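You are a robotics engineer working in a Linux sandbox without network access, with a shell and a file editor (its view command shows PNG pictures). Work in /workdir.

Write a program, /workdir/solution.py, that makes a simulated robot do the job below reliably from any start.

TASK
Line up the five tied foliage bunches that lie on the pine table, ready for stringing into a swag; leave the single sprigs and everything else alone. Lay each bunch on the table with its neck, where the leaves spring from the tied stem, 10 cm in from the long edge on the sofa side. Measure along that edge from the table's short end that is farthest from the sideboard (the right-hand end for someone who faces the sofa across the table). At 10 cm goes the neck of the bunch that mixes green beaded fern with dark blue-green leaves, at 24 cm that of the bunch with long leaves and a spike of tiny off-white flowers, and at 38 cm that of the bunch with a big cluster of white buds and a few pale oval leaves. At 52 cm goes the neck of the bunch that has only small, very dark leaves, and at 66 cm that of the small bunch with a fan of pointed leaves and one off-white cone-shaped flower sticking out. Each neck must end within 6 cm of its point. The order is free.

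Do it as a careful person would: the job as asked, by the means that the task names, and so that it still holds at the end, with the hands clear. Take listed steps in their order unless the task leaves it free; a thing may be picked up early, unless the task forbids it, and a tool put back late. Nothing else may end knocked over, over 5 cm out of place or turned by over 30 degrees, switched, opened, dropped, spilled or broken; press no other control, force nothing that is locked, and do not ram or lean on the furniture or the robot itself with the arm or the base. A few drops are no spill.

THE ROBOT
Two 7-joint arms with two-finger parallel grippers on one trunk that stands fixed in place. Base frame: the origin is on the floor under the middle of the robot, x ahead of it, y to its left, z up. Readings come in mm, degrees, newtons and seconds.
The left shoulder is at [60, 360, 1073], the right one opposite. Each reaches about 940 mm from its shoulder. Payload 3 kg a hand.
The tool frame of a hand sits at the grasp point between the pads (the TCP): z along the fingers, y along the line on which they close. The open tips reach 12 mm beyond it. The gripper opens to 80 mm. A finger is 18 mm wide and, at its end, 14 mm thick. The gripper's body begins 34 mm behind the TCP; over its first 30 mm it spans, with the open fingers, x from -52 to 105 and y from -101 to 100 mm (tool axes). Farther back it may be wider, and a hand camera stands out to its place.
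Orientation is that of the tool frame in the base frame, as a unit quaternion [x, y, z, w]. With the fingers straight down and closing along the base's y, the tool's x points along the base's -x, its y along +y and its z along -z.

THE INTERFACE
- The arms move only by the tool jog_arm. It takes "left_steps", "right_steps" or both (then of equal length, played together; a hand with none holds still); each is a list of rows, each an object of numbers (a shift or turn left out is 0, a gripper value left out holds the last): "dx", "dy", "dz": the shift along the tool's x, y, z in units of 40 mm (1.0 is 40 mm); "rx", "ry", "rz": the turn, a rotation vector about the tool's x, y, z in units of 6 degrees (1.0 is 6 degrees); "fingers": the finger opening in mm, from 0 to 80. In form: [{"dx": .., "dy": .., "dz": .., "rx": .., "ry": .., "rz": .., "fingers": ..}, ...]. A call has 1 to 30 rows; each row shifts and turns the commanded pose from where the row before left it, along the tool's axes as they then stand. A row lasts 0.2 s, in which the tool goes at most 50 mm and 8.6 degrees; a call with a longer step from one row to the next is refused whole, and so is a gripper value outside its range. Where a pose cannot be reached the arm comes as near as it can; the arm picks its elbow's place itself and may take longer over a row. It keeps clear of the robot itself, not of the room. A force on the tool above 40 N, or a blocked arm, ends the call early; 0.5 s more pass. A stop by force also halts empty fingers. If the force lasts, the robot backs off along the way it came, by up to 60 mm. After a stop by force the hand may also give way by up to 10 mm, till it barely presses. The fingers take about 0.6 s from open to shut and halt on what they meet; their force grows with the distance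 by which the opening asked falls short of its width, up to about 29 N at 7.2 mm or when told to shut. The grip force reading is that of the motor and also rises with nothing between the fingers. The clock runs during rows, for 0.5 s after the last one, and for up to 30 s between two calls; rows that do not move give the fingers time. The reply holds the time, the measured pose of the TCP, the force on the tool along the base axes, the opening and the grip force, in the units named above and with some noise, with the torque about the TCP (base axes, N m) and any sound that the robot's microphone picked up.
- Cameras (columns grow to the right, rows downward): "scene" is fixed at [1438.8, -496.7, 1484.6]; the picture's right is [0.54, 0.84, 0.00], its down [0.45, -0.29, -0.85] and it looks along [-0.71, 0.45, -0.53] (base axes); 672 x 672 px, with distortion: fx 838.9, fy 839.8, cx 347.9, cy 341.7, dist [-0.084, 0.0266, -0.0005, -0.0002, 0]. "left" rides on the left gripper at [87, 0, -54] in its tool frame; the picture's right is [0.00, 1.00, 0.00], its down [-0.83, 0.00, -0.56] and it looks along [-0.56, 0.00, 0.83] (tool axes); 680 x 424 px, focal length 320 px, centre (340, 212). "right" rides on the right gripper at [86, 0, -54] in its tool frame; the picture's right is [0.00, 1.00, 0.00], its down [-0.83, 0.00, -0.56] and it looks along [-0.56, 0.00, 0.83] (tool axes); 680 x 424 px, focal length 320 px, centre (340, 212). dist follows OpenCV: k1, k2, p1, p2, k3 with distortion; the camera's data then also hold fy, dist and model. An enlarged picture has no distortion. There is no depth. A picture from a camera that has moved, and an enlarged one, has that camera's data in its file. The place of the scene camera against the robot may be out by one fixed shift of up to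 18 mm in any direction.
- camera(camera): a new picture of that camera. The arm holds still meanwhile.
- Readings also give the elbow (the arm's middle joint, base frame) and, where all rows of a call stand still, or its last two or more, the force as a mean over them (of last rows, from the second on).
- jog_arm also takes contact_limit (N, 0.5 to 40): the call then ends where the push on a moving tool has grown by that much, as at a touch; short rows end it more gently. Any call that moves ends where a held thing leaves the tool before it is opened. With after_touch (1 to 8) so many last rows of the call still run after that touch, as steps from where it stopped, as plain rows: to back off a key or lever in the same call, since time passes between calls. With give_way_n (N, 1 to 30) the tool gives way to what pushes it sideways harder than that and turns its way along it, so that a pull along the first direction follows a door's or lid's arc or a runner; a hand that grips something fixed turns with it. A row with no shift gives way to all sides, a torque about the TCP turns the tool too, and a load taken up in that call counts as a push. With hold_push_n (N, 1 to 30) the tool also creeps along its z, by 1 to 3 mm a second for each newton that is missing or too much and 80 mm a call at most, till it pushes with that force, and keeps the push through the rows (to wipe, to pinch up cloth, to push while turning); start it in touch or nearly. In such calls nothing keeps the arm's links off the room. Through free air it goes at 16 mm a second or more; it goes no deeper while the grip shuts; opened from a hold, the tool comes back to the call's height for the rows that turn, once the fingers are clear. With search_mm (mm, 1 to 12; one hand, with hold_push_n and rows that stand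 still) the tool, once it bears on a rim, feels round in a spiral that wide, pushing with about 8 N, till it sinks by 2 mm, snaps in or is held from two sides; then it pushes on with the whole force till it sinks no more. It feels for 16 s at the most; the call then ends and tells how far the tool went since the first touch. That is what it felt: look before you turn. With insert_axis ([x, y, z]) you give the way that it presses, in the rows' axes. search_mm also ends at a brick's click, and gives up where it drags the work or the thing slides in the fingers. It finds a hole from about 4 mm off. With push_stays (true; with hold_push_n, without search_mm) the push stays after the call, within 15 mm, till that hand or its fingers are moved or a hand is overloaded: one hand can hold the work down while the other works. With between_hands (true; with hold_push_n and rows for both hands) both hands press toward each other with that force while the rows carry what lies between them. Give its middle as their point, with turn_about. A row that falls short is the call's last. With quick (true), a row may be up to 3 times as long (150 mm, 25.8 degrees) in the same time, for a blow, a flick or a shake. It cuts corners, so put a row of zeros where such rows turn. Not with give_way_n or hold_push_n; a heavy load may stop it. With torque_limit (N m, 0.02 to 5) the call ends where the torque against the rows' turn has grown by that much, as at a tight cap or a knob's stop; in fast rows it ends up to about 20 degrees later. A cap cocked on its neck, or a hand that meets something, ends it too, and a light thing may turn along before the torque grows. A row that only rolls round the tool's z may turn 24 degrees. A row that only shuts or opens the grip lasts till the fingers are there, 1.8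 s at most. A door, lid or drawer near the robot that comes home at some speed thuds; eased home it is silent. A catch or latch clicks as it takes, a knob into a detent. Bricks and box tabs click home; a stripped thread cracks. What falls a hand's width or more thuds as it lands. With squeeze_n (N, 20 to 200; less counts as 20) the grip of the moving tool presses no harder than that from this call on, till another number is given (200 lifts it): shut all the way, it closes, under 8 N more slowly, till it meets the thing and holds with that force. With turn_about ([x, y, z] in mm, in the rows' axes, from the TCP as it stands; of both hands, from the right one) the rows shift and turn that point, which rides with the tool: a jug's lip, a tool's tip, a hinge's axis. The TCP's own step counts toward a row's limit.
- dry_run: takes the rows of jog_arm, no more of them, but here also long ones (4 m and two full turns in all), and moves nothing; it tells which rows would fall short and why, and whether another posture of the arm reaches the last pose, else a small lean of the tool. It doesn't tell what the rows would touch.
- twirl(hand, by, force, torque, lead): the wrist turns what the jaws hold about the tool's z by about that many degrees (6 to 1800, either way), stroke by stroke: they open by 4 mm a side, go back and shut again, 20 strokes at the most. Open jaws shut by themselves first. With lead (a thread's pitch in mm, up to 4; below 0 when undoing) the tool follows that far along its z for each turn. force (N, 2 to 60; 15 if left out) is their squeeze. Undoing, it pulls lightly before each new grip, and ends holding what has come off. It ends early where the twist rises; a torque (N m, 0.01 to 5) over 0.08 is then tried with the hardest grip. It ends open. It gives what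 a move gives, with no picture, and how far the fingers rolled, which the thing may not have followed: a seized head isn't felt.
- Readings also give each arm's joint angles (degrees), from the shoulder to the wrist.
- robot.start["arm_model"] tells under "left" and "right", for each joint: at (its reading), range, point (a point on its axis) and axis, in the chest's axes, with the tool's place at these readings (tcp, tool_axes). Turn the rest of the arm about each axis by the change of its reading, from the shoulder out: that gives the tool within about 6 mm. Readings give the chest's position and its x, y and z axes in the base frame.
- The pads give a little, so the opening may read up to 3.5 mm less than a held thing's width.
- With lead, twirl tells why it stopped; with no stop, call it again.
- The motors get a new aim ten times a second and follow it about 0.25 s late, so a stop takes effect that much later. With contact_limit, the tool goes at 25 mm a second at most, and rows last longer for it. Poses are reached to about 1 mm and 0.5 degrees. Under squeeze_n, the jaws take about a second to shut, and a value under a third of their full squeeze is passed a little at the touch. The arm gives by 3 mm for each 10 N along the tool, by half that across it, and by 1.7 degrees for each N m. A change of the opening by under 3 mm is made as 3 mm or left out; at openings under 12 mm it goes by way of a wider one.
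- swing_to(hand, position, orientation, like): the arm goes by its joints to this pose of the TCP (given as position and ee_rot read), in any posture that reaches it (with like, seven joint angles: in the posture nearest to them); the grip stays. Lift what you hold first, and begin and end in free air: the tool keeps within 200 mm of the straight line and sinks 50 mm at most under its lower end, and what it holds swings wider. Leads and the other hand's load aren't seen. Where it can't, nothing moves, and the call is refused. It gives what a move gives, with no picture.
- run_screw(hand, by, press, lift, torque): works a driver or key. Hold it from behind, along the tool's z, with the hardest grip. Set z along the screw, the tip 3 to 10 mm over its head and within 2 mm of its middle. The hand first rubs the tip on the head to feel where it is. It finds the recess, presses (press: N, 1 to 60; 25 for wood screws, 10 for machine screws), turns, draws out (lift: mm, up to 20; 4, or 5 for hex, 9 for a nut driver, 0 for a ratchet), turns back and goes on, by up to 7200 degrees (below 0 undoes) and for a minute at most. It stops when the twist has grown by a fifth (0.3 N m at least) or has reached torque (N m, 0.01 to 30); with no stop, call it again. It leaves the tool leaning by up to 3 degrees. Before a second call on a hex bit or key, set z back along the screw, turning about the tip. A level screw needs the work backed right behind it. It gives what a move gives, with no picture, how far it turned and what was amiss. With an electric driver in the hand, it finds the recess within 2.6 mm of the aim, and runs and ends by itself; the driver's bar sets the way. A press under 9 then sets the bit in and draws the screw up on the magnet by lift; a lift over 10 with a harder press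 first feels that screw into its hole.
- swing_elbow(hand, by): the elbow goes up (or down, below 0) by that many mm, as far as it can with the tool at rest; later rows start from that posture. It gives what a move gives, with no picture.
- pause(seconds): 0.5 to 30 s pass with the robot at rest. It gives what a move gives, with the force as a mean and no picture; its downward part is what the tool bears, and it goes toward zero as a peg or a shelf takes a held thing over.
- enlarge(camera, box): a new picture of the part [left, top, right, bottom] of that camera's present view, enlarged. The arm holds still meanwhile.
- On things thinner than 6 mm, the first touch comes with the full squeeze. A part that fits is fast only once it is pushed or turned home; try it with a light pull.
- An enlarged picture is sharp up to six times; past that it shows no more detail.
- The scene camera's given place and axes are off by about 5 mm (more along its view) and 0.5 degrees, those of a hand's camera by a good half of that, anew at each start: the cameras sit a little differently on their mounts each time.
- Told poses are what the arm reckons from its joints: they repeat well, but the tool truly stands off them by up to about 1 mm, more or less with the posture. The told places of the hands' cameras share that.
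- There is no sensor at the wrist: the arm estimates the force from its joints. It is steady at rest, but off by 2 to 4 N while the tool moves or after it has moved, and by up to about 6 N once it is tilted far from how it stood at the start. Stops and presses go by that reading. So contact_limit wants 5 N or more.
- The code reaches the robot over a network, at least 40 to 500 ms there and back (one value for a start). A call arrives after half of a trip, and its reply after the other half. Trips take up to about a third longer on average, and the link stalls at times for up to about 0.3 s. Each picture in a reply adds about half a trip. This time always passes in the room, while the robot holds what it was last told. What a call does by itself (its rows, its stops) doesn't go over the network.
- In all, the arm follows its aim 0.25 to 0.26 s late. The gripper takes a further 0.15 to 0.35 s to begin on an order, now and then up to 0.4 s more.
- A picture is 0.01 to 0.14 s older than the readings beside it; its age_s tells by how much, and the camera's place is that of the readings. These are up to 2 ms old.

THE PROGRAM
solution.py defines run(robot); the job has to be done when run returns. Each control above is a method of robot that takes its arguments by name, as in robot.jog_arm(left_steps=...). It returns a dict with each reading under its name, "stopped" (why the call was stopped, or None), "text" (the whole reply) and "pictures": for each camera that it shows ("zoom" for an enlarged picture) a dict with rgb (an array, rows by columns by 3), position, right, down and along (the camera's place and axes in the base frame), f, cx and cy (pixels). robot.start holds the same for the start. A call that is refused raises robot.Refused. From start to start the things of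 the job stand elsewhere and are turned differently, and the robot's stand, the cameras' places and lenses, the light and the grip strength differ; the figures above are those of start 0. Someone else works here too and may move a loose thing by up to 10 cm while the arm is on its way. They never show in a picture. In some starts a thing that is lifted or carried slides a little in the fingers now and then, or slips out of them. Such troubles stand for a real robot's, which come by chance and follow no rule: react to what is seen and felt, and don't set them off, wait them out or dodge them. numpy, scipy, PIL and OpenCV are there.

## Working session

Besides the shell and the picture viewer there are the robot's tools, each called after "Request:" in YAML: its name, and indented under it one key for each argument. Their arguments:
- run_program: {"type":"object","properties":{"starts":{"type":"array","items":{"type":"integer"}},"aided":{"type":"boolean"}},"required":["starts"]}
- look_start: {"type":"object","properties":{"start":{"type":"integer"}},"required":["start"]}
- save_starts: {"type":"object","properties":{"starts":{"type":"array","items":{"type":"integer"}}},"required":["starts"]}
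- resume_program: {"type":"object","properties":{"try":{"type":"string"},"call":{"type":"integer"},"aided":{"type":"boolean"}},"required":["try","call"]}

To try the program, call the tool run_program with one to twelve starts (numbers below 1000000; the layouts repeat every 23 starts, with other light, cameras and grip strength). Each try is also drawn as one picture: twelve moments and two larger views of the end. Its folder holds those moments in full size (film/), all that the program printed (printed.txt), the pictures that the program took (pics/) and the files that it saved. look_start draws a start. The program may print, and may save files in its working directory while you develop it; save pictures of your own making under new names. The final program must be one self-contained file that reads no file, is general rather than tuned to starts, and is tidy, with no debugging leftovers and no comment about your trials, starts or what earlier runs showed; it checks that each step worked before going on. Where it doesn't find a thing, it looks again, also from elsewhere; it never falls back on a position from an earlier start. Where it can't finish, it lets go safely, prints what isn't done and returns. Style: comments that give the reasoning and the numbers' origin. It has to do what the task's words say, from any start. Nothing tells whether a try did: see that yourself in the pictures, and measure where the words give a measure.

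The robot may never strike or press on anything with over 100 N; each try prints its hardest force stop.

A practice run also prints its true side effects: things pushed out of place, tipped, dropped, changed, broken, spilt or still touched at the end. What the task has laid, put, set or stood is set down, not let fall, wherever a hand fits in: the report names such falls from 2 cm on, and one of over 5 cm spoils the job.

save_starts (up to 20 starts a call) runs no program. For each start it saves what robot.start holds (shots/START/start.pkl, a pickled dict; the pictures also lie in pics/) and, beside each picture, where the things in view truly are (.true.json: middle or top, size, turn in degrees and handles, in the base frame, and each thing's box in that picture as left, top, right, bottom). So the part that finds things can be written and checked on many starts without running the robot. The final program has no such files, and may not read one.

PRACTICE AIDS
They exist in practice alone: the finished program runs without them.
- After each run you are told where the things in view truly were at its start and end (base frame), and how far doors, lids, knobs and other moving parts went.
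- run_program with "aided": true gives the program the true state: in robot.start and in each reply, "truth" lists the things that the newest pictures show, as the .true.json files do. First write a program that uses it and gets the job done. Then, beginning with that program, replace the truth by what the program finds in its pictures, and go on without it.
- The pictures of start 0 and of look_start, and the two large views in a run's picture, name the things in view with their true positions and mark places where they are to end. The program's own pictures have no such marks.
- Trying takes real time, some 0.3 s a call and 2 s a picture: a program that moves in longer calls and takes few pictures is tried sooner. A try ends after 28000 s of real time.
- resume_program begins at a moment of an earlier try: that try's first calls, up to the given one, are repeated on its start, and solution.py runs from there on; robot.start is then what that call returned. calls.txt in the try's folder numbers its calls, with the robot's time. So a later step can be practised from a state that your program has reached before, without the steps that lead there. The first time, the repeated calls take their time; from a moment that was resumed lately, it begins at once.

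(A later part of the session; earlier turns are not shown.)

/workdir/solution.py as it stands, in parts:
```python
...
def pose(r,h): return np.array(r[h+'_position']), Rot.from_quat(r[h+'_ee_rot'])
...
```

Request:
run_program:
  starts: [2]
  aided: true

```text
start 2: the program ran to its end; ended at 32 s after 28 calls; force stops 0; side effects: none; picture: runs/004_start2/film.png
truly, at the start (base frame, mm): white hop bunch middle [533.0, -194.0, 725.0], turned 135.0 degrees; pine table top [894.0, -130.0, 720.0], turned 135.0 degrees; dark eucalyptus bunch middle [790.0, 37.0, 734.0], turned 132.0 degrees; white bud bunch middle [539.0, 84.0, 729.0], turned 136.0 degrees; trailing fern bunch middle [362.0, 197.0, 725.0], turned 139.0 degrees; white heather bunch middle [530.0, 133.0, 727.0], turned 135.0 degrees; willow leaf spray of the white heather bunch middle [614.0, 131.0, 728.0], turned to -0.2 degrees (shut 0.0, open 30.0); leaf rosette of the white heather bunch middle [543.0, 124.0, 730.0], turned to -0.8 degrees (shut 0.0, open 30.0); sage leaf spray of the white bud bunch middle [504.0, 116.0, 736.0], turned to -0.3 degrees (shut 0.0, open 30.0); main spray of the white heather bunch middle [617.0, 91.0, 729.0], turned to -0.3 degrees (shut 0.0, open 30.0); white bud spray of the white bud bunch middle [493.0, 67.0, 739.0], turned to -4.7 degrees (shut 0.0, open 30.0); main spray of the white bud bunch middle [447.0, 99.0, 729.0], turned to 1.7 degrees (shut 0.0, open 30.0); willow leaf spray of the white hop bunch middle [542.0, -136.0, 730.0], turned to -0.0 degrees (shut 0.0, open 30.0); main spray of the white hop bunch middle [547.0, -140.0, 724.0], turned to 0.4 degrees (shut 0.0, open 30.0); main spray of the trailing fern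 bunch middle [416.0, 279.0, 724.0], turned to 0.9 degrees (shut 0.0, open 30.0); bead fern spray of the trailing fern bunch middle [397.0, 267.0, 728.0], turned to -0.5 degrees (shut 0.0, open 30.0)
truly, at the end (base frame, mm): white hop bunch middle [533.0, -194.0, 725.0], turned 135.0 degrees; pine table top [894.0, -130.0, 720.0], turned 135.0 degrees; dark eucalyptus bunch middle [790.0, 37.0, 734.0], turned 132.0 degrees; white bud bunch middle [539.0, 84.0, 729.0], turned 136.0 degrees; trailing fern bunch middle [362.0, 197.0, 725.0], turned 139.0 degrees; white heather bunch middle [530.0, 133.0, 727.0], turned 135.0 degrees; twine offcut middle [781.0, -67.0, 721.0]; main spray of the white hop bunch middle [547.0, -140.0, 724.0], turned to 0.4 degrees (shut 0.0, open 30.0); willow leaf spray of the white hop bunch middle [542.0, -136.0, 730.0], turned to -0.0 degrees (shut 0.0, open 30.0); white hop spray of the white hop bunch middle [484.0, -118.0, 732.0], turned to -1.0 degrees (shut 0.0, open 30.0); short piece of twine middle [512.0, -73.0, 721.0]; dark eucalyptus spray of the dark eucalyptus bunch middle [824.0, 67.0, 736.0], turned to -2.0 degrees (shut 0.0, open 30.0); main spray of the white heather bunch middle [617.0, 91.0, 729.0], turned to -0.3 degrees (shut 0.0, open 30.0); main spray of the dark eucalyptus bunch middle [846.0, 91.0, 729.0], turned to 0.0 degrees (shut 0.0, open 30.0); white bud spray of the white bud bunch middle [493.0, 67.0, 739.0], turned to -4.7 degrees (shut 0.0, open 30.0); dark eucalyptus spray of the trailing fern bunch middle [362.0, 273.0, 732.0], turned to 1.7 degrees (shut 0.0, open 30.0)
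truly, parts that move: willow leaf spray of the white heather bunch turns from 0 (shut) to 30 (open) degrees: -0.2 at the start, -0.2 to -0.2 on the way, -0.2 at the end; leaf rosette of the white heather bunch turns from 0 (shut) to 30 (open) degrees: -0.8 at the start, -0.8 to -0.8 on the way, -0.8 at the end; sage leaf spray of the white bud bunch turns from 0 (shut) to 30 (open) degrees: -0.3 at the start, -0.3 to -0.3 on the way, -0.3 at the end; main spray of the white heather bunch turns from 0 (shut) to 30 (open) degrees: -0.3 at the start, -0.3 to -0.3 on the way, -0.3 at the end; white bud spray of the white bud bunch turns from 0 (shut) to 30 (open) degrees: -4.7 at the start, -4.7 to -4.7 on the way, -4.7 at the end; main spray of the white bud bunch turns from 0 (shut) to 30 (open) degrees: 1.7 at the start, 1.7 to 1.7 on the way, 1.7 at the end; willow leaf spray of the white hop bunch turns from 0 (shut) to 30 (open) degrees: -0 at the start, -0 to -0 on the way, -0 at the end; main spray of the white hop bunch turns from 0 (shut) to 30 (open) degrees: 0.4 at the start, 0.4 to 0.4 on the way, 0.4 at the end
9.0, 84.0, 729.0], 'size': [111.0, 71.0, 17.0], 'yaw': 136.0, 'tilt': 3, 'foot_top_z': [718.0, 741.0]}, {'name': 'trailing fern bunch', 'centre': [362.0, 197.0, 725.0], 'size': [62.0, 102.0, 10.0], 'yaw': 139.0, 'tilt': 2, 'foot_top_z': [718.0, 731.0]}, {'name': 'white heather bunch', 'centre': [530.0, 133.0, 727.0], 'size': [109.0, 37.0, 15.0], 'yaw': 135.0, 'tilt': 0, 'foot_top_z': [720.0, 735.0]}, {'name': 'twine offcut', 'centre': [781.0, -67.0, 721.0], 'corners': [[753.0, -61.0, 721.0], [806.0, -79.0, 721.0], [806.0, -79.0, 721.0], [753.0, -61.0, 721.0]], 'top_z': 721.0}, {'name': 'main spray of the white hop bunch', 'centre': [547.0, -140.0, 724.0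], 'moves': 'turns', 'axis': [0.98, -0.18, -0.01], 'pivot': [529.0, -185.0, 725.0], 'now': 0.4, 'shut_open': [0.0, 30.0]}, {'name': 'willow leaf spray of the white hop bunch', 'centre': [542.0, -136.0, 730.0], 'moves': 'turns', 'axis': [0.97, -0.22, -0.01], 'pivot': [529.0, -185.0, 725.0], 'now': -0.0, 'shut_open': [0.0, 30.0]}, {'name': 'short piece of twine', 'centre': [512.0, -73.0, 721.0], 'corners': [[498.0, -108.0, 721.0], [564.0, -56.0, 721.0], [555.0, 0.0, 721.0], [422.0, -91.0, 721.0]], 'top_z': 721.0}, {'name': 'white hop spray of the white hop bunch', 'centre': [484.0, -118.0, 732.0], 'moves': 'turns', 'axis': [0.83, 0.55, -0.02], 'pivot': [529.0, -185.0, 725.0], 'now': -1.0, 'shut_open': [0.0, 30.0]}, {'name': 'dark eucalyptus spray of the dark eucalyptus bunch', 'centre': [824.0, 67.0, 736.0], 'moves': 'turns', 'axis': [0.82, -0.58, 0.0], 'pivot': [784.0, 24.0, 726.0], 'now': -2.0, 'shut_open': [0.0, 30.0]}, {'name': 'main spray of the white heather bunch', 'centre': [617.0, 91.0, 729.0], 'moves': 'turns', 'axis': [-0.46, -0.89, 0.0], 'pivot': [561.0, 121.0, 724.0], 'now': -0.3, 'shut_open': [0.0, 30.0]}, {'name': 'main spray of the dark eucalyptus bunch', 'centre': [846.0, 91.0, 729.0], 'moves': 'turns', 'axis': [0.65, -0.76, 0.0], 'pivot': [822.0, 71.0, 729.0], 'now': 0.0, 'shut_open': [0.0, 30.0]}, {'name': 'white bud spray of the white bud bunch', 'centre': [493.0, 67.0, 739.0], 'moves': 'turns', 'axis': [-0.1, 1.0, 0.01], 'pivot': [567.0, 75.0, 731.0], 'now': -4.7, 'shut_open': [0.0, 30.0]}, {'name': 'willow leaf spray of the white heather bunch', 'centre': [614.0, 131.0, 728.0], 'moves': 'turns', 'axis': [-0.29, -0.96, 0.0], 'pivot': [510.0, 153.0, 727.0], 'now': -0.2, 'shut_open': [0.0, 30.0]}], 'pictures': {}}
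31.9 right [700, -200, 900] [700.1, -200.0, 900.4] [-1.8, 1.6, 0.8] 79.4 None
```

```bash
cd /workdir && grep -v -E '^(left|chest|right_(ee|elbow|joint|moment))' runs/004_start2/printed.txt | cut -c1-420; cat > dev/common.py <<'E'
import numpy as np, cv2, pickle, json
def project(pic,P):
    d=P-pic['position']
    z=d@pic['along']; z=np.where(z>1,z,np.nan)
    x=(d@pic['right'])/z; y=(d@pic['down'])/z
    if 'dist' in pic:
        k1,k2,p1,p2,k3=pic['dist']; r2=x*x+y*y; g=1+k1*r2+k2*r2*r2+k3*r2**3
        x,y=x*g+2*p1*x*y+p2*(r2+2*x*x), y*g+p1*(r2+2*y*y)+2*p2*x*y
    return x*pic['f']+pic['cx'], y*pic.get('fy',pic['f'])+pic['cy']
def ortho(pic,o,ang,xr,yr,res,z):
    a=np.radians(ang); ex=np.array([np.cos(a),np.sin(a)]); ey=np.array([-ex[1],ex[0]])
    X,Y=np.meshgrid(np.arange(xr[0],xr[1],res),np.arange(yr[1],yr[0],-res))
    P=np.dstack([o[0]+X*ex[0]+Y*ey[0],o[1]+X*ex[1]+Y*ey[1],np.full(X.shape,z)])
    u,v=project(pic,P)
    u=np.nan_to_num(u,nan=-9).astype(np.float32)-.5; v=np.nan_to_num(v,nan=-9).astype(np.float32)-.5
    h,w=pic['rgb'].shape[:2]
    return cv2.remap(pic['rgb'],u,v,cv2.INTER_LINEAR),(u>=0)&(v>=0)&(u<=w-1)&(v<=h-1)
def mosaic(pics,*a):
    out=None
    for p in pics:
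        im,ok=ortho(p,*a)
        if out is None: out=im
        out[ok]=im[ok]
    return out
E
python3 - <<'E'
import sys; sys.path.insert(0,'dev')
from common import *
L=pickle.load(open('runs/004_start2/log.pkl','rb'))
P=[list(q['pictures'].values())[0] for q in L]
def grid(im,xr,yr,res):
    for x in range(-200,400,20):
        c=int((x-xr[0])/res); cv2.line(im,(c,0),(c,6),(0,0,255),1)
        if x%40==0: cv2.putText(im,str(x),(c-8,18),0,.4,(0,0,255))
    for y in range(-200,200,20):
        r=int((yr[1]-y)/res); cv2.line(im,(0,r),(6,r),(0,0,255),1); cv2.putText(im,str(y),(8,r+4),0,.4,(0,0,255))
    cv2.drawMarker(im,(int(-xr[0]/res),int(yr[1]/res)),(255,0,0),0,14)
    return im
xr=(-80,250); yr=(-100,100); res=.4
ims=[grid(mosaic(P[0:3],(567,75),180,xr,yr,res,728),xr,yr,res),
grid(mosaic(P[3:6],(360,175),70,xr,yr,res,728),xr,yr,res),
grid(mosaic(P[6:9],(784,24),42,xr,yr,res,728),xr,yr,res),
grid(mosaic(P[9:12],(529,-185),100,xr,yr,res,728),xr,yr,res)]
ims[0]=grid(mosaic(P[0:3],(520,100),180,(-165,165),yr,res,728),(-165,165),yr,res)
cv2.imwrite('dev/a.png',np.vstack([np.hstack(ims[:2]),np.hstack(ims[2:])])[:,:,::-1])
cv2.imwrite('dev/b.png',np.hstack([P[12]['rgb'],P[13]['rgb']])[:,:,::-1])
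E
```

```text
2.0 right [400, -480, 1050] [400.4, -480.0, 1049.8] [-0.3, 2.4, 1.5] 80.2 None
4.4 left [581, 110, 1020] [580.4, 109.8, 1021.3] [-2.1, -0.6, -1.6] 80.2 None
7.6 left [431, 250, 1020] [431.6, 249.3, 1019.6] [-0.6, 0.3, -1.1] 80.2 None
11.7 left [821, 50, 1020] [681.2, 121.9, 1019.0] [-1.0, -0.3, 0.0] 80.2 None
16.1 left [400, 480, 1050] [398.8, 480.1, 1050.1] [1.1, 3.4, -0.9] 80.2 None
18.7 right [561, -130, 1020] [561.6, -130.4, 1020.2] [-1.1, 1.6, 2.7] 80.2 None
21.6 right [700, -200, 760] [699.8, -200.2, 761.0] [-1.4, 2.0, 0.6] 0.0 None
26.0 right [700, -200, 724] [700.2, -200.2, 732.4] [-1.4, 2.7, 2.4] 0.0 stopped in row 17 (right hand): the force on the tool changed by as much as was asked; the commanded pose now lies on the row's line, as far along as the tool got
t: 26.0
right_position: [700.2, -200.2, 732.4]
right_force: [-1.4, 2.7, 2.4]
right_grip_width: 0.0
right_finger_force: 24.8
right joints allow a turn about the tool's z of: [130.0, -250.0]
stopped in row 17 (right hand): the force on the tool changed by as much as was asked; the commanded pose now lies on the row's line, as far along as the tool got
t: 27.1
right_position: [700.1, -200.2, 732.4]
right_force: [-1.3, 2.7, 2.4]
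right_mean force: [-1.32, 2.75, 2.43]
right_grip_width: 0.0
right_finger_force: 24.1
t: 28.0
right_position: [699.7, -200.1, 742.3]
right_force: [-0.6, 2.7, 0.4]
right_grip_width: 0.0
right_finger_force: 24.8
right joints allow a turn about the tool's z of: [130.0, -250.0]
t: 29.3
right_position: [699.9, -200.0, 742.5]
right_force: [-0.6, 2.6, 0.4]
right_mean force: [-0.58, 2.64, 0.37]
right_grip_width: 30.0
right_finger_force: 0.1
right joints allow a turn about the tool's z of: [130.0, -250.0]
{'stopped': None, 'text': 'right hand would fall short: row 2, 3 (row 2: the arm is stretched; short by 98.0 mm and 0.0 degrees; no clear posture reaches the last pose from here)', 'right hand would fall short': 'row 2, 3 (row 2: the arm is stretched; short by 98.0 mm and 0.0 degrees; no clear posture reaches the last pose from here)', 'truth': [{'name': 'white hop bunch', 'centre': [533.0, -194.0, 725.0], 'size': [3
31.9 right [700, -200, 900] [700.1, -200.0, 900.4] [-1.8, 1.6, 0.8] 79.4 None
```

View /workdir/dev/a.png

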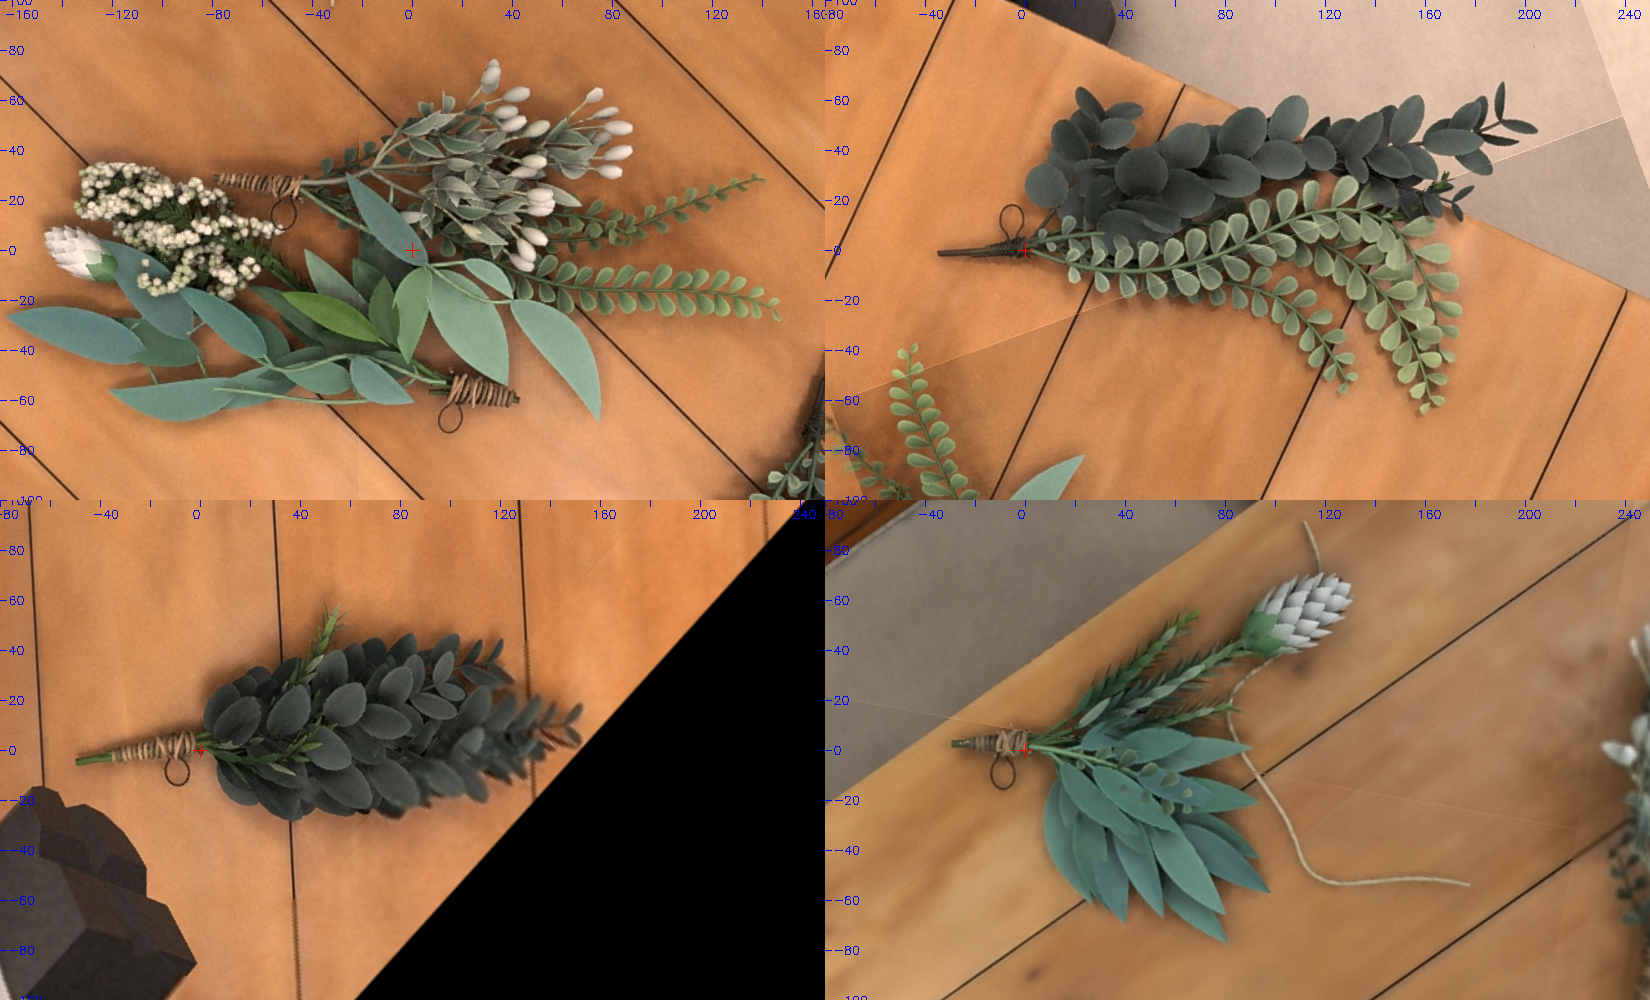

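View /workdir/dev/b.png

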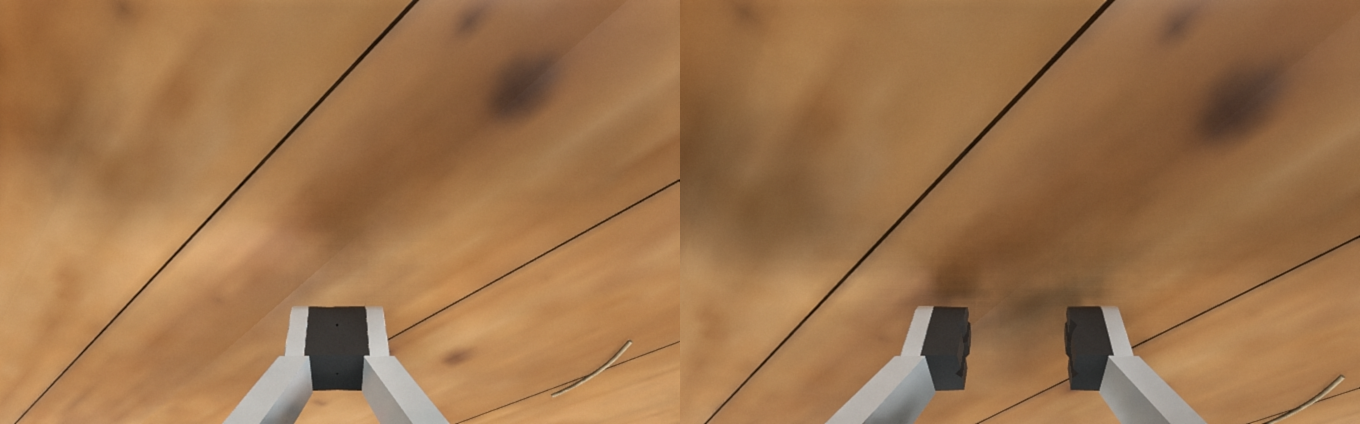

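```bash
cd /workdir && cat > dev/truth.py <<'E'
import numpy as np, json
NAMES={'trailing fern bunch':'fern','white heather bunch':'heather','white bud bunch':'bud','dark eucalyptus bunch':'dark','white hop bunch':'hop'}
# reference: centre, yaw, neck, heading
REF={'hop':((593,-163),127,(591,-153),127-34),'dark':((790,37),132,(784,24),49),'fern':((434,132),135,(431,110),135-66),
     'bud':((575,119),135,(602,110),176),'heather':((565,168),135,(545,189),-9)}
def rot2(a):
    a=np.radians(a); return np.array([[np.cos(a),-np.sin(a)],[np.sin(a),np.cos(a)]])
def true_poses(things):
    out={}
    for t in things:
        n=NAMES.get(t['name'])
        if n and 'yaw' in t:
            c,y,k,h=REF[n]
            p=np.array(t['centre'][:2])+rot2(t['yaw']-y)@(np.array(k)-np.array(c))
            out[n]=(p[0],p[1],(h+t['yaw']-y+180)%360-180)
    return out
def true_corner(things):
    for t in things:
        if t['name']=='pine table':
            return np.array(t['top'][:2])+np.array([219.6-929,163+95])
def start_things(s):
    T={}
    for c in ['scene','left','right']:
        for t in json.load(open(f'shots/{s}/pics/000_{c}.true.json'))['things']: T[t['name']]=t
    return list(T.values())
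E
python3 - <<'E'
import sys; sys.path.insert(0,'dev')
from truth import *
for s in range(23):
    T=start_things(s); P=true_poses(T); c=true_corner(T)
    f=lambda p:tuple(int(x) for x in rot2(45)@(np.array(p[:2])-c))+(int(p[2]-45),)
    d=P['dark']; g=np.array(d[:2])-12*rot2(d[2])[:,0]
    print(s,{k:f(v) for k,v in P.items() if k in('dark','hop','fern') or s==0},'dark reach L %d az %d, R %d az %d head %d'%(np.hypot(g[0]-60,g[1]-360),np.degrees(np.arctan2(g[1]-360,g[0]-60)),np.hypot(g[0]-60,g[1]+360),np.degrees(np.arctan2(g[1]+360,g[0]-60)),d[2]))
c=np.array([894-929+219.6,-130+95+163])
print([ (rot2(45)@(np.array(p)-c)).round() for p in [[498,-108],[564,-56],[555,0],[422,-91],[753,-61],[806,-79]]])
E
```

```text
0 {'hop': (486, 39, 48), 'dark': (450, 428, -63), 'bud': (307, 232, 131), 'fern': (186, 112, 24), 'heather': (211, 248, -54)} dark reach L 798 az -15, R 924 az 33 head -18
1 {'hop': (416, 38, 84), 'dark': (430, 312, -68), 'fern': (186, 112, 24)} dark reach L 773 az -23, R 818 az 30 head -23
2 {'hop': (464, 23, 56), 'dark': (497, 350, 4), 'fern': (91, 157, 28)} dark reach L 794 az -25, R 808 az 27 head 49
3 {'hop': (478, 70, 91), 'dark': (433, 372, -52), 'fern': (186, 111, 24)} dark reach L 847 az -21, R 889 az 27 head -7
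4 {'hop': (506, 58, 79), 'dark': (486, 276, 7), 'fern': (186, 112, 24)} dark reach L 824 az -28, R 797 az 24 head 52
5 {'hop': (484, 27, 65), 'dark': (486, 276, 7), 'fern': (186, 112, 24)} dark reach L 824 az -28, R 797 az 24 head 52
6 {'hop': (467, 76, 64), 'dark': (433, 255, -30), 'fern': (186, 112, 24)} dark reach L 761 az -28, R 760 az 28 head 15
7 {'hop': (466, 23, 56), 'dark': (426, 374, -57), 'fern': (186, 112, 24)} dark reach L 775 az -22, R 827 az 30 head -12
8 {'hop': (449, 48, 89), 'dark': (551, 367, 43), 'fern': (186, 112, 24)} dark reach L 877 az -22, R 894 az 25 head 88
9 {'hop': (421, 27, 33), 'dark': (461, 259, 3), 'fern': (186, 112, 24)} dark reach L 795 az -28, R 773 az 25 head 48
10 {'hop': (465, 23, 56), 'dark': (438, 325, -41), 'fern': (186, 112, 24)} dark reach L 787 az -23, R 829 az 29 head 4
11 {'hop': (464, 23, 56), 'dark': (576, 369, 55), 'fern': (186, 111, 24)} dark reach L 886 az -26, R 860 az 22 head 100
12 {'hop': (422, 37, 66), 'dark': (485, 275, 7), 'fern': (186, 111, 24)} dark reach L 871 az -29, R 816 az 21 head 52
13 {'hop': (464, 23, 56), 'dark': (552, 364, 56), 'fern': (186, 111, 24)} dark reach L 861 az -25, R 847 az 23 head 101
14 {'hop': (438, 27, 73), 'dark': (438, 294, -51), 'fern': (186, 112, 24)} dark reach L 760 az -28, R 753 az 27 head -6
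15 {'hop': (428, 30, 68), 'dark': (418, 336, -56), 'fern': (151, 122, 11)} dark reach L 754 az -25, R 789 az 30 head -11
16 {'hop': (478, 46, 72), 'dark': (485, 275, 7), 'fern': (186, 112, 24)} dark reach L 776 az -27, R 780 az 27 head 52
17 {'hop': (465, 23, 56), 'dark': (459, 253, -8), 'fern': (92, 141, 21)} dark reach L 788 az -29, R 766 az 25 head 37
18 {'hop': (465, 23, 56), 'dark': (439, 355, -54), 'fern': (158, 129, 20)} dark reach L 799 az -21, R 860 az 30 head -9
19 {'hop': (455, 57, 17), 'dark': (522, 379, 53), 'fern': (186, 112, 24)} dark reach L 884 az -25, R 867 az 23 head 98
20 {'hop': (423, 30, 72), 'dark': (447, 338, -8), 'fern': (198, 62, 49)} dark reach L 805 az -23, R 843 az 28 head 37
21 {'hop': (442, 82, 93), 'dark': (418, 274, -34), 'fern': (186, 112, 24)} dark reach L 751 az -26, R 774 az 29 head 11
22 {'hop': (465, 23, 56), 'dark': (494, 394, 0), 'fern': (186, 112, 24)} dark reach L 827 az -19, R 897 az 29 head 45
[array([388.,  55.]), array([398., 138.]), array([352., 171.]), array([323.,  13.]), array([536., 268.]), array([586., 293.])]
```

```bash
cd /workdir && cat > dev/motion.py <<'E'
import numpy as np, cv2, pickle
from scipy.spatial.transform import Rotation as Rot
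SHOULDER={'left':np.array([60.,360,1073]),'right':np.array([60.,-360,1073])}
def wrap(a): return (a+180)%360-180
def unit(a): return np.array([np.cos(np.radians(a)),np.sin(np.radians(a))])
def tool_rotation(yaw,pitch):
    return Rot.from_euler('z',yaw,degrees=True)*Rot.from_quat([0,1,0,0])*Rot.from_euler('y',pitch,degrees=True)
def stretch(hand,pos,yaw,pitch):
    a=tool_rotation(yaw,pitch).apply([0,0,1]); d=SHOULDER[hand]-(np.array(pos)-207*a); h=d@a
    return np.hypot(np.linalg.norm(d-h*a)-88,h)
def wound(hand,pos,yaw):
    d=np.array(pos[:2])-SHOULDER[hand][:2]; az=np.degrees(np.arctan2(d[1],d[0]))
    mid=-45 if hand=='left' else 45
    off=wrap(yaw-az-mid)
    return az+mid+off, abs(off)
class Arm:
    def __init__(s,robot,hand):
        s.robot=robot; s.hand=hand; s.yaw=0; s.note(robot.start)
    def note(s,r):
        s.r=r; s.pos=np.array(r[s.hand+'_position']); s.R=Rot.from_quat(r[s.hand+'_ee_rot'])
        m=s.R.as_matrix(); y=np.degrees(np.arctan2(-m[0,1],m[1,1])); s.yaw+=wrap(y-s.yaw)
        s.pitch=np.degrees(np.arctan2(m[2,0],-m[2,2])); s.width=r[s.hand+'_grip_width']
    def move(s,pos,yaw=None,pitch=None,fingers=None,step=45,turn=8,**opt):
        pos=np.array(pos,float); yaw=s.yaw if yaw is None else yaw; pitch=s.pitch if pitch is None else pitch
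        n=int(max(1,np.ceil(np.linalg.norm(pos-s.pos)/step),np.ceil(np.hypot(yaw-s.yaw,pitch-s.pitch)/turn)))
        rows=[];p,R=s.pos,s.R
        for t in np.arange(1,n+1)/n:
            q=s.pos+t*(pos-s.pos); S=tool_rotation(s.yaw+t*(yaw-s.yaw),s.pitch+t*(pitch-s.pitch))
            v=[*R.inv().apply(q-p)/40,*(R.inv()*S).as_rotvec(degrees=True)/6]
            rows.append(dict(zip(('dx','dy','dz','rx','ry','rz'),map(float,v)))); p,R=q,S
        if fingers is not None: rows[0]['fingers']=fingers
        k=int(np.ceil(n/20))
        for part in np.array_split(np.arange(n),k):
            s.note(s.robot.jog_arm(**{s.hand+'_steps':[rows[i] for i in part]},**opt))
            if s.r['stopped']: break
        err=np.linalg.norm(pos-s.pos)
        if err>3 or s.r['stopped'] or abs(yaw-s.yaw)>2: print('  MOVE',s.hand,pos.round(),round(yaw),round(pitch),'->',s.pos,round(s.yaw),round(s.pitch),'stretch %d'%stretch(s.hand,pos,yaw,pitch),s.r[s.hand+'_force'],(s.r['stopped'] or '')[:60])
        return err<3
    def grip(s,w,**opt):
        s.note(s.robot.jog_arm(**{s.hand+'_steps':[dict(fingers=w)]},**opt)); return s.width
E
cat > dev/exp1.py <<'E'
def run(robot):
    log=[]; T={}
    A={h:Arm(robot,h) for h in ('left','right')}
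    PARK={'left':[380,560,1050],'right':[380,-560,1050]}
    def see(q,tag=''):
        T.update(true_poses(q['truth'])); log.append((tag,q)); return q
    def shot(a,tag,box=None):
        return see(robot.camera(camera=a.hand) if box is None else robot.enlarge(camera=a.hand,box=box),tag)
    see(robot.start); c=true_corner(robot.start['truth'])
    def show(tag):
        print(tag,{k:tuple(int(x) for x in rot2(45)@(np.array(p[:2])-c))+(int(wrap(p[2]+45)),) for k,p in T.items()})
    def goal(u,v,h): return (*(c+rot2(-45)@np.array([u,v])),h-45)
    def park(a): a.move(PARK[a.hand],wound(a.hand,PARK[a.hand],0)[0],0)
    def top(a,pose,tag):
        m=np.array(pose[:2])+70*unit(pose[2]); yaw=wound(a.hand,m,pose[2]+90)[0]
        if wound(a.hand,m,pose[2]+90)[1]>120: yaw=wound(a.hand,m,pose[2]-90)[0]
        p=np.array([*m,1080])-tool_rotation(yaw,34).apply([87,0,-54])
        a.move([*a.pos[:2],max(a.pos[2],850)]); a.move(p,yaw,34); shot(a,tag,[170,106,510,318])
    def carry(n,hand,dst,flip=0,pitch=0,x=-11,lift=55):
        a=A[hand]; src=T[n]; g=np.array(src[:2])+x*unit(src[2]); d=np.array(dst[:2])+x*unit(dst[2])
        y0=wound(hand,g,src[2]+flip)[0]; y1=wound(hand,d,dst[2]+flip)[0]
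        z=722+12*np.cos(np.radians(pitch))+9*np.sin(np.radians(pitch))
        a.move([*g,z+100],y0,pitch,fingers=30); shot(a,n+' hover'); show('hover')
        src=T[n]; g=np.array(src[:2])+x*unit(src[2]); y0=wound(hand,g,src[2]+flip)[0]
        a.move([*g,z+40],y0,pitch); shot(a,n+' pre'); show('pre')
        a.move([*g,z],y0,pitch,step=4,contact_limit=8); shot(a,n+' down')
        print(n,'width',a.grip(0),a.r[hand+'_finger_force'])
        a.move([*g,z+lift],step=8); shot(a,n+' lifted'); see(robot.camera(camera='scene'),n+' scene'); show('lifted'); print(a.width)
        print([(t['name'][:14],t['centre'][2],t.get('tilt',t.get('now'))) for t in log[-1][1]['truth'] if n in t['name'].split(' of the ')[-1]])
        a.move([*d,z+lift],y1,pitch,step=30,turn=7); print(a.width)
        a.move([*d,z+1],y1,pitch,step=5,contact_limit=8); a.grip(30); a.move([*d,z+100],step=20); see(robot.camera(camera='scene'),n+' placed'); show('placed')
    L,R=A['left'],A['right']
    park(L); 
    carry('hop','right',goal(660,100,90)); top(R,T['hop'],'hop top')
    carry('dark','right',goal(520,100,90),flip=180,pitch=12) if wound('right',T['dark'],T['dark'][2]+180)[1]<160 else print('skip')
    top(R,T['dark'],'dark top')
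    carry('bud','right',goal(600,330,100)) if 0 else carry('bud','right',goal(400,70,100))
    top(R,T['bud'],'bud top'); park(R)
    carry('fern','left',goal(100,100,90)); top(L,T['fern'],'fern top')
    carry('heather','left',goal(240,100,100)); top(L,T['heather'],'heather top')
    park(L); show('end')
    pickle.dump(log,open('log.pkl','wb'))
E
cat dev/truth.py dev/motion.py dev/exp1.py > solution.py
```

```text
(no output)
```

Request:
run_program:
  starts: [17]
  aided: true

```text
start 17: the program ran to its end; ended at 124 s after 93 calls; force stops 0; side effects: none; picture: runs/005_start17/film.png
truly, at the start (base frame, mm): white hop bunch middle [604.0, -194.0, 725.0], turned 135.0 degrees; pine table top [964.0, -130.0, 720.0], turned 135.0 degrees; dark eucalyptus bunch middle [767.0, -6.0, 734.0], turned 120.0 degrees; white bud bunch middle [610.0, 84.0, 729.0], turned 136.0 degrees; trailing fern bunch middle [424.0, 184.0, 724.0], turned 132.0 degrees; white heather bunch middle [601.0, 133.0, 727.0], turned 135.0 degrees; willow leaf spray of the white hop bunch middle [613.0, -136.0, 730.0], turned to -0.0 degrees (shut 0.0, open 30.0); main spray of the white hop bunch middle [618.0, -140.0, 724.0], turned to 0.4 degrees (shut 0.0, open 30.0); white hop spray of the white hop bunch middle [555.0, -118.0, 732.0], turned to -1.0 degrees (shut 0.0, open 30.0); sage leaf spray of the white bud bunch middle [574.0, 116.0, 736.0], turned to -0.3 degrees (shut 0.0, open 30.0); leaf rosette of the white heather bunch middle [614.0, 124.0, 730.0], turned to -0.8 degrees (shut 0.0, open 30.0); main spray of the trailing fern bunch middle [487.0, 259.0, 724.0], turned to 1.2 degrees (shut 0.0, open 30.0); bead fern spray of the trailing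 fern bunch middle [468.0, 250.0, 728.0], turned to -0.4 degrees (shut 0.0, open 30.0); short piece of twine middle [583.0, -73.0, 721.0]; willow leaf spray of the white heather bunch middle [685.0, 131.0, 728.0], turned to -0.2 degrees (shut 0.0, open 30.0); dark eucalyptus spray of the trailing fern bunch middle [433.0, 259.0, 732.0], turned to 1.2 degrees (shut 0.0, open 30.0)
truly, at the end (base frame, mm): white hop bunch middle [787.0, -270.0, 725.0], turned 85.0 degrees; pine table top [964.0, -130.0, 720.0], turned 135.0 degrees; dark eucalyptus bunch middle [701.0, -155.0, 734.0], turned 124.0 degrees; white bud bunch middle [609.0, 87.0, 727.0], turned 140.0 degrees; trailing fern bunch middle [409.0, 150.0, 724.0], turned 111.0 degrees; white heather bunch middle [603.0, 133.0, 727.0], turned 138.0 degrees
truly, parts that move: willow leaf spray of the white hop bunch turns from 0 (shut) to 30 (open) degrees: -0 at the start, -1.6 to 2.8 on the way, -0.2 at the end; main spray of the white hop bunch turns from 0 (shut) to 30 (open) degrees: 0.4 at the start, -0.8 to 12.9 on the way, 0.3 at the end; white hop spray of the white hop bunch turns from 0 (shut) to 30 (open) degrees: -1 at the start, -2.3 to -1 on the way, -1 at the end; sage leaf spray of the white bud bunch turns from 0 (shut) to 30 (open) degrees: -0.3 at the start, -3 to 0.3 on the way, 0.3 at the end; leaf rosette of the white heather bunch turns from 0 (shut) to 30 (open) degrees: -0.8 at the start, -3 to -0.8 on the way, -1.8 at the end; main spray of the trailing fern bunch turns from 0 (shut) to 30 (open) degrees: 1.2 at the start, -0.9 to 1.9 on the way, 1.1 at the end; bead fern spray of the trailing fern bunch turns from 0 (shut) to 30 (open) degrees: -0.4 at the start, -2.7 to -0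 on the way, -0.5 at the end; willow leaf spray of the white heather bunch turns from 0 (shut) to 30 (open) degrees: -0.2 at the start, -6 to -0.1 on the way, -0.2 at the end
, 249, 36)}
pre {'hop': (655, 104, 96), 'dark': (518, 101, 86), 'bud': (307, 233, -138), 'fern': (92, 141, 111), 'heather': (212, 249, 36)}
  MOVE right [648.  75. 734.] 177 0 -> [648.4  76.1 749.1] 177 0 stretch 656 [1.9, -0.4, 3.1] stopped in row 9 (right hand): the force on the tool changed
bud width 0.0 17.4
lifted {'hop': (655, 104, 96), 'dark': (518, 101, 86), 'bud': (306, 231, -135), 'fern': (92, 141, 111), 'heather': (213, 249, 36)}
0.0
[('white bud bunc', 729.0, 1), ('white bud spra', 740.0, -4.3), ('sage leaf spra', 735.0, -0.5), ('main spray of ', 730.0, 0.9)]
0.0
placed {'hop': (655, 104, 96), 'dark': (518, 101, 86), 'bud': (306, 231, -135), 'fern': (92, 141, 111), 'heather': (213, 249, 36)}
hover {'hop': (655, 104, 96), 'dark': (518, 101, 86), 'bud': (306, 231, -135), 'fern': (92, 141, 111), 'heather': (213, 249, 36)}
pre {'hop': (655, 104, 96), 'dark': (518, 101, 86), 'bud': (306, 231, -135), 'fern': (92, 141, 111), 'heather': (213, 249, 36)}
fern width 7.0 21.4
lifted {'hop': (655, 104, 96), 'dark': (518, 101, 86), 'bud': (306, 231, -135), 'fern': (90, 143, 111), 'heather': (213, 249, 36)}
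7.0
[('trailing fern ', 775.0, 0), ('dark eucalyptu', 772.0, -5.3), ('bead fern spra', 775.0, -2.7), ('main spray of ', 772.0, -0.9)]
7.0
  MOVE left [388. 120. 735.] 45 0 -> [388.5 120.1 736.5] 45 0 stretch 344 [-0.2, -1.3, 0.9] stopped in row 11 (left hand): the force on the tool changed
placed {'hop': (655, 104, 96), 'dark': (518, 101, 86), 'bud': (306, 231, -135), 'fern': (98, 103, 90), 'heather': (213, 249, 36)}
hover {'hop': (655, 104, 96), 'dark': (518, 101, 86), 'bud': (306, 231, -135), 'fern': (98, 103, 90), 'heather': (213, 249, 36)}
pre {'hop': (655, 104, 96), 'dark': (518, 101, 86), 'bud': (306, 231, -135), 'fern': (98, 103, 90), 'heather': (213, 249, 36)}
  MOVE left [571. 155. 734.] -9 0 -> [571.6 154.5 743.5] -9 0 stretch 481 [-0.1, -0.5, 2.1] stopped in row 10 (left hand): the force on the tool changed
heather width 0.0 17.3
lifted {'hop': (655, 104, 96), 'dark': (518, 101, 86), 'bud': (303, 236, -134), 'fern': (98, 103, 90), 'heather': (213, 249, 39)}
0.0
[('white heather ', 727.0, 0), ('leaf rosette o', 730.0, -1.8), ('willow leaf sp', 728.0, -0.2), ('main spray of ', 729.0, -0.3)]
0.0
placed {'hop': (655, 104, 96), 'dark': (518, 101, 86), 'bud': (303, 236, -134), 'fern': (98, 103, 90), 'heather': (213, 249, 39)}
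end {'hop': (655, 104, 96), 'dark': (518, 101, 86), 'bud': (303, 236, -134), 'fern': (98, 103, 90), 'heather': (213, 249, 39)}
```

```bash
cd /workdir && head -32 runs/005_start17/printed.txt | cut -c1-200 | grep -v -E '^(hover|pre)'; python3 - <<'E'
import sys; sys.path.insert(0,'dev')
from common import *
L=dict(pickle.load(open('runs/005_start17/log.pkl','rb')))
g=lambda k:list(L[k]['pictures'].values())[0]['rgb']
cv2.imwrite('dev/a.png',np.vstack([np.hstack([g(n+' '+k) for k in ('pre','down')]) for n in ('bud','heather')]+[np.hstack([g('hop lifted'),g('dark lifted')])])[:,:,::-1])
E
```

```text
hop width 7.4 22.4
  MOVE right [ 603. -195.  789.] 101 0 -> [ 602.9 -195.8  785.7] 101 0 stretch 485 [0.6, 1.7, -0.5] 
lifted {'hop': (466, 24, 143), 'dark': (459, 253, 82), 'bud': (307, 233, -138), 'fern': (92, 141, 111), 'heather': (212, 249, 36)}
5.1
[('white hop bunc', 771.0, 43), ('main spray of ', 763.0, -0.7), ('willow leaf sp', 771.0, -1.5), ('white hop spra', 811.0, -2.0)]
5.1
  MOVE right [ 784. -276.  735.] 45 0 -> [ 785.1 -275.9  748.8] 45 0 stretch 654 [2.4, 0.2, 2.0] stopped in row 10 (right hand): the force on the tool change
placed {'hop': (655, 104, 96), 'dark': (459, 253, 82), 'bud': (307, 233, -138), 'fern': (92, 141, 111), 'heather': (212, 249, 36)}
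dark width 8.2 22.0
lifted {'hop': (655, 104, 96), 'dark': (459, 253, 79), 'bud': (307, 233, -138), 'fern': (92, 141, 111), 'heather': (212, 249, 36)}
7.8
[('dark eucalyptu', 788.0, 9), ('dark eucalyptu', 790.0, -3.3), ('main spray of ', 785.0, -0.7)]
7.8
placed {'hop': (655, 104, 96), 'dark': (518, 101, 86), 'bud': (307, 233, -138), 'fern': (92, 141, 111), 'heather': (212, 249, 36)}
  MOVE right [648.  75. 734.] 177 0 -> [648.4  76.1 749.1] 177 0 stretch 656 [1.9, -0.4, 3.1] stopped in row 9 (right hand): the force on the tool changed
bud width 0.0 17.4
lifted {'hop': (655, 104, 96), 'dark': (518, 101, 86), 'bud': (306, 231, -135), 'fern': (92, 141, 111), 'heather': (213, 249, 36)}
0.0
[('white bud bunc', 729.0, 1), ('white bud spra', 740.0, -4.3), ('sage leaf spra', 735.0, -0.5), ('main spray of ', 730.0, 0.9)]
0.0
placed {'hop': (655, 104, 96), 'dark': (518, 101, 86), 'bud': (306, 231, -135), 'fern': (92, 141, 111), 'heather': (213, 249, 36)}
fern width 7.0 21.4
lifted {'hop': (655, 104, 96), 'dark': (518, 101, 86), 'bud': (306, 231, -135), 'fern': (90, 143, 111), 'heather': (213, 249, 36)}
7.0
```

View /workdir/dev/a.png

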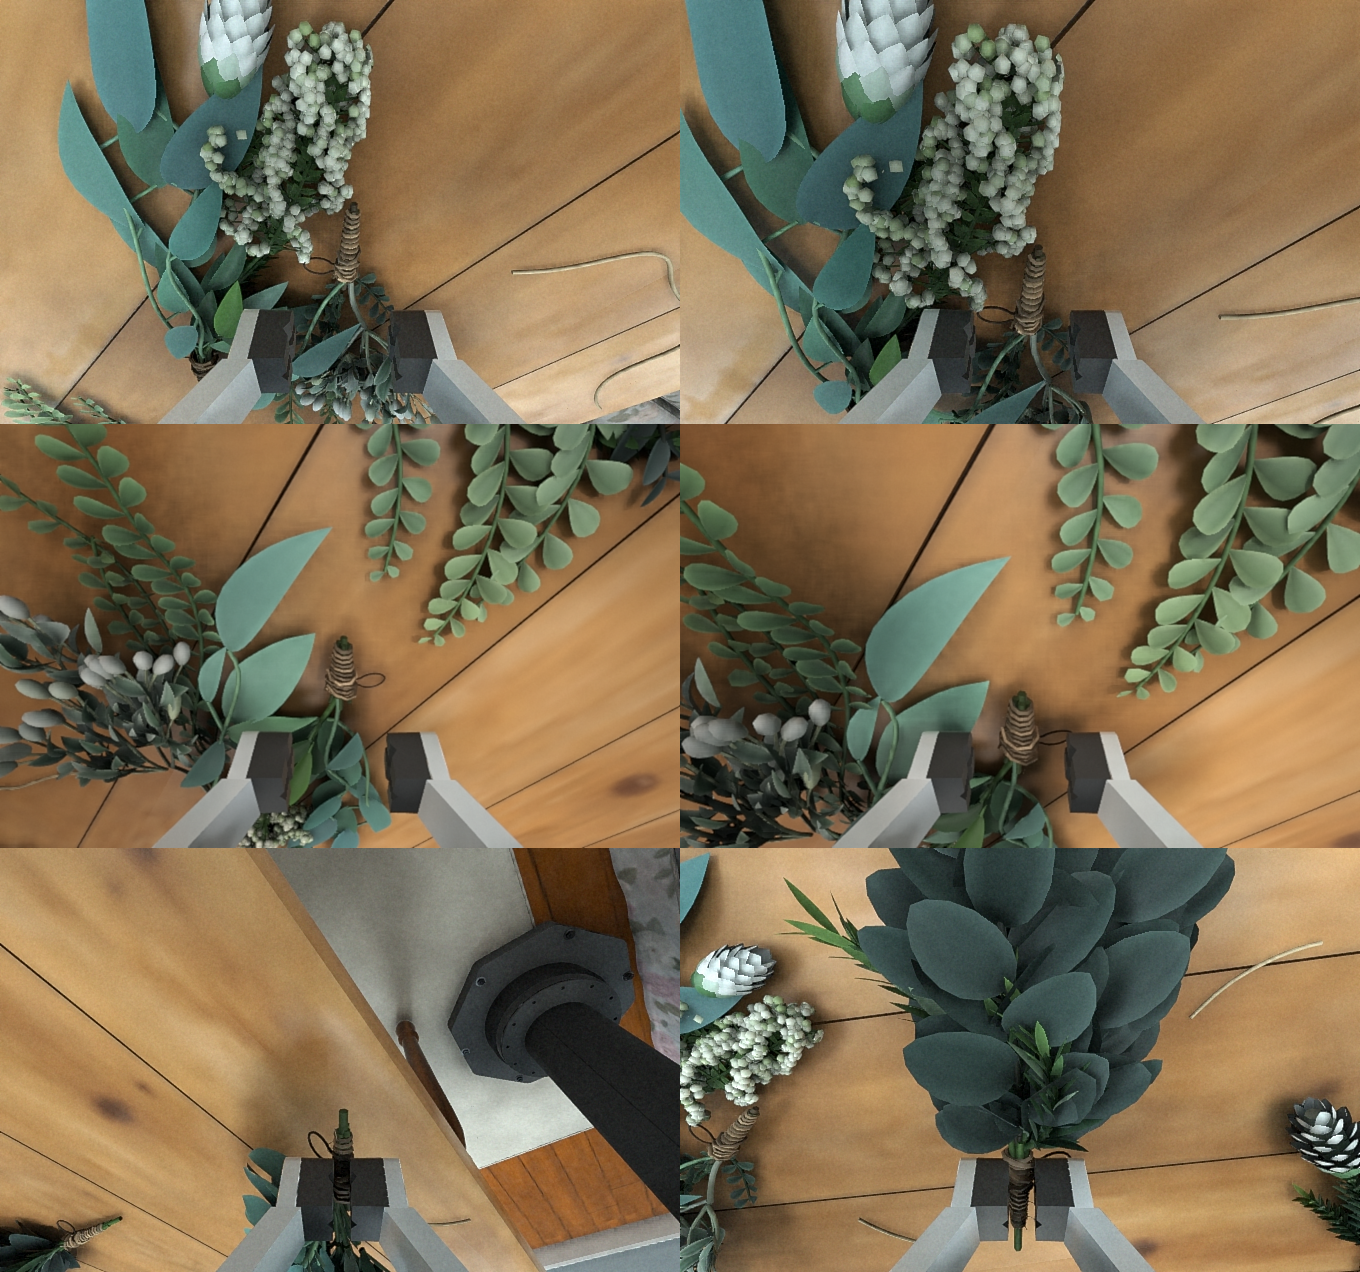

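```bash
cd /workdir && sed -i "s/'bud':((575,119),135,(602,110),176)/'bud':((575,119),135,(602,106.5),176)/" dev/truth.py && python3 - <<'E'
s=open('dev/exp1.py').read()
head=s[:s.index("    L,R=A['left']")]
open('dev/exphead.py','w').write(head+'''    def now(a): T.update(true_poses(a.r['truth']))
    def probe(n,hand,x,y,op,flip=0,pitch=0,zt=731,up=True):
        a=A[hand]; src=T[n]; g=np.array(src[:2])+x*unit(src[2])+y*unit(src[2]+90); y0=wound(hand,g,src[2]+flip)[0]
        a.move([*g,770],y0,pitch,fingers=op); a.move([*g,757],y0,pitch)
        a.move([*g,zt],y0,pitch,step=2.5,contact_limit=7); z=a.pos[2]; now(a)
        print('PROBE',n,x,y,op,'z',z,np.round(T[n]))
        if up: a.move([*g,770]); now(a)
        return g,y0
    def tilts(a,n): return [(t['name'][:9],t['centre'][2],t.get('tilt',t.get('now'))) for t in a.r['truth'] if n in t['name'].split(' of the ')[-1]]
    def trial(n,hand,x,dz,op=24,flip=0,pitch=0,w=0,**opt):
        a=A[hand]; g,y0=probe(n,hand,x,0,op,flip,pitch,up=False); z=a.pos[2]+dz
        if dz: a.move([*g,z])
        w0=a.grip(w,**opt); t0=tilts(a,n); a.move([*g,z+40],step=8); a.note(robot.pause(seconds=1)); print('TRIAL',n,x,dz,w,'w',w0,a.width,t0[:1],tilts(a,n))
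        shot(a,'%s %s %s'%(n,x,dz))
        a.move([*g,z+1],step=4,contact_limit=8); a.grip(30); a.move([*g,780]); now(a)
''')
E
sed -i "s/if err>3 or s.r\['stopped'\] or/if (err>4 and 'contact_limit' not in opt) or/" dev/motion.py
cat > dev/e.py <<'E'
    L,R=A['left'],A['right']
    park(L); top(R,T['hop'],'hop top')
    for x,dz in [(-11,0),(-15,0),(-19,0),(-7,0),(-15,1.5)]: trial('hop','right',x,dz)
    top(R,T['bud'],'bud top')
    for x,y,op in [(-11,0,20),(-11,3,20),(-5,3,20),(0,2,22),(-18,4,20)]: probe('bud','right',x,y,op)
    pickle.dump(log,open('log.pkl','wb'))
E
cat dev/truth.py dev/motion.py dev/exphead.py dev/e.py > solution.py
```

```text
(no output)
```

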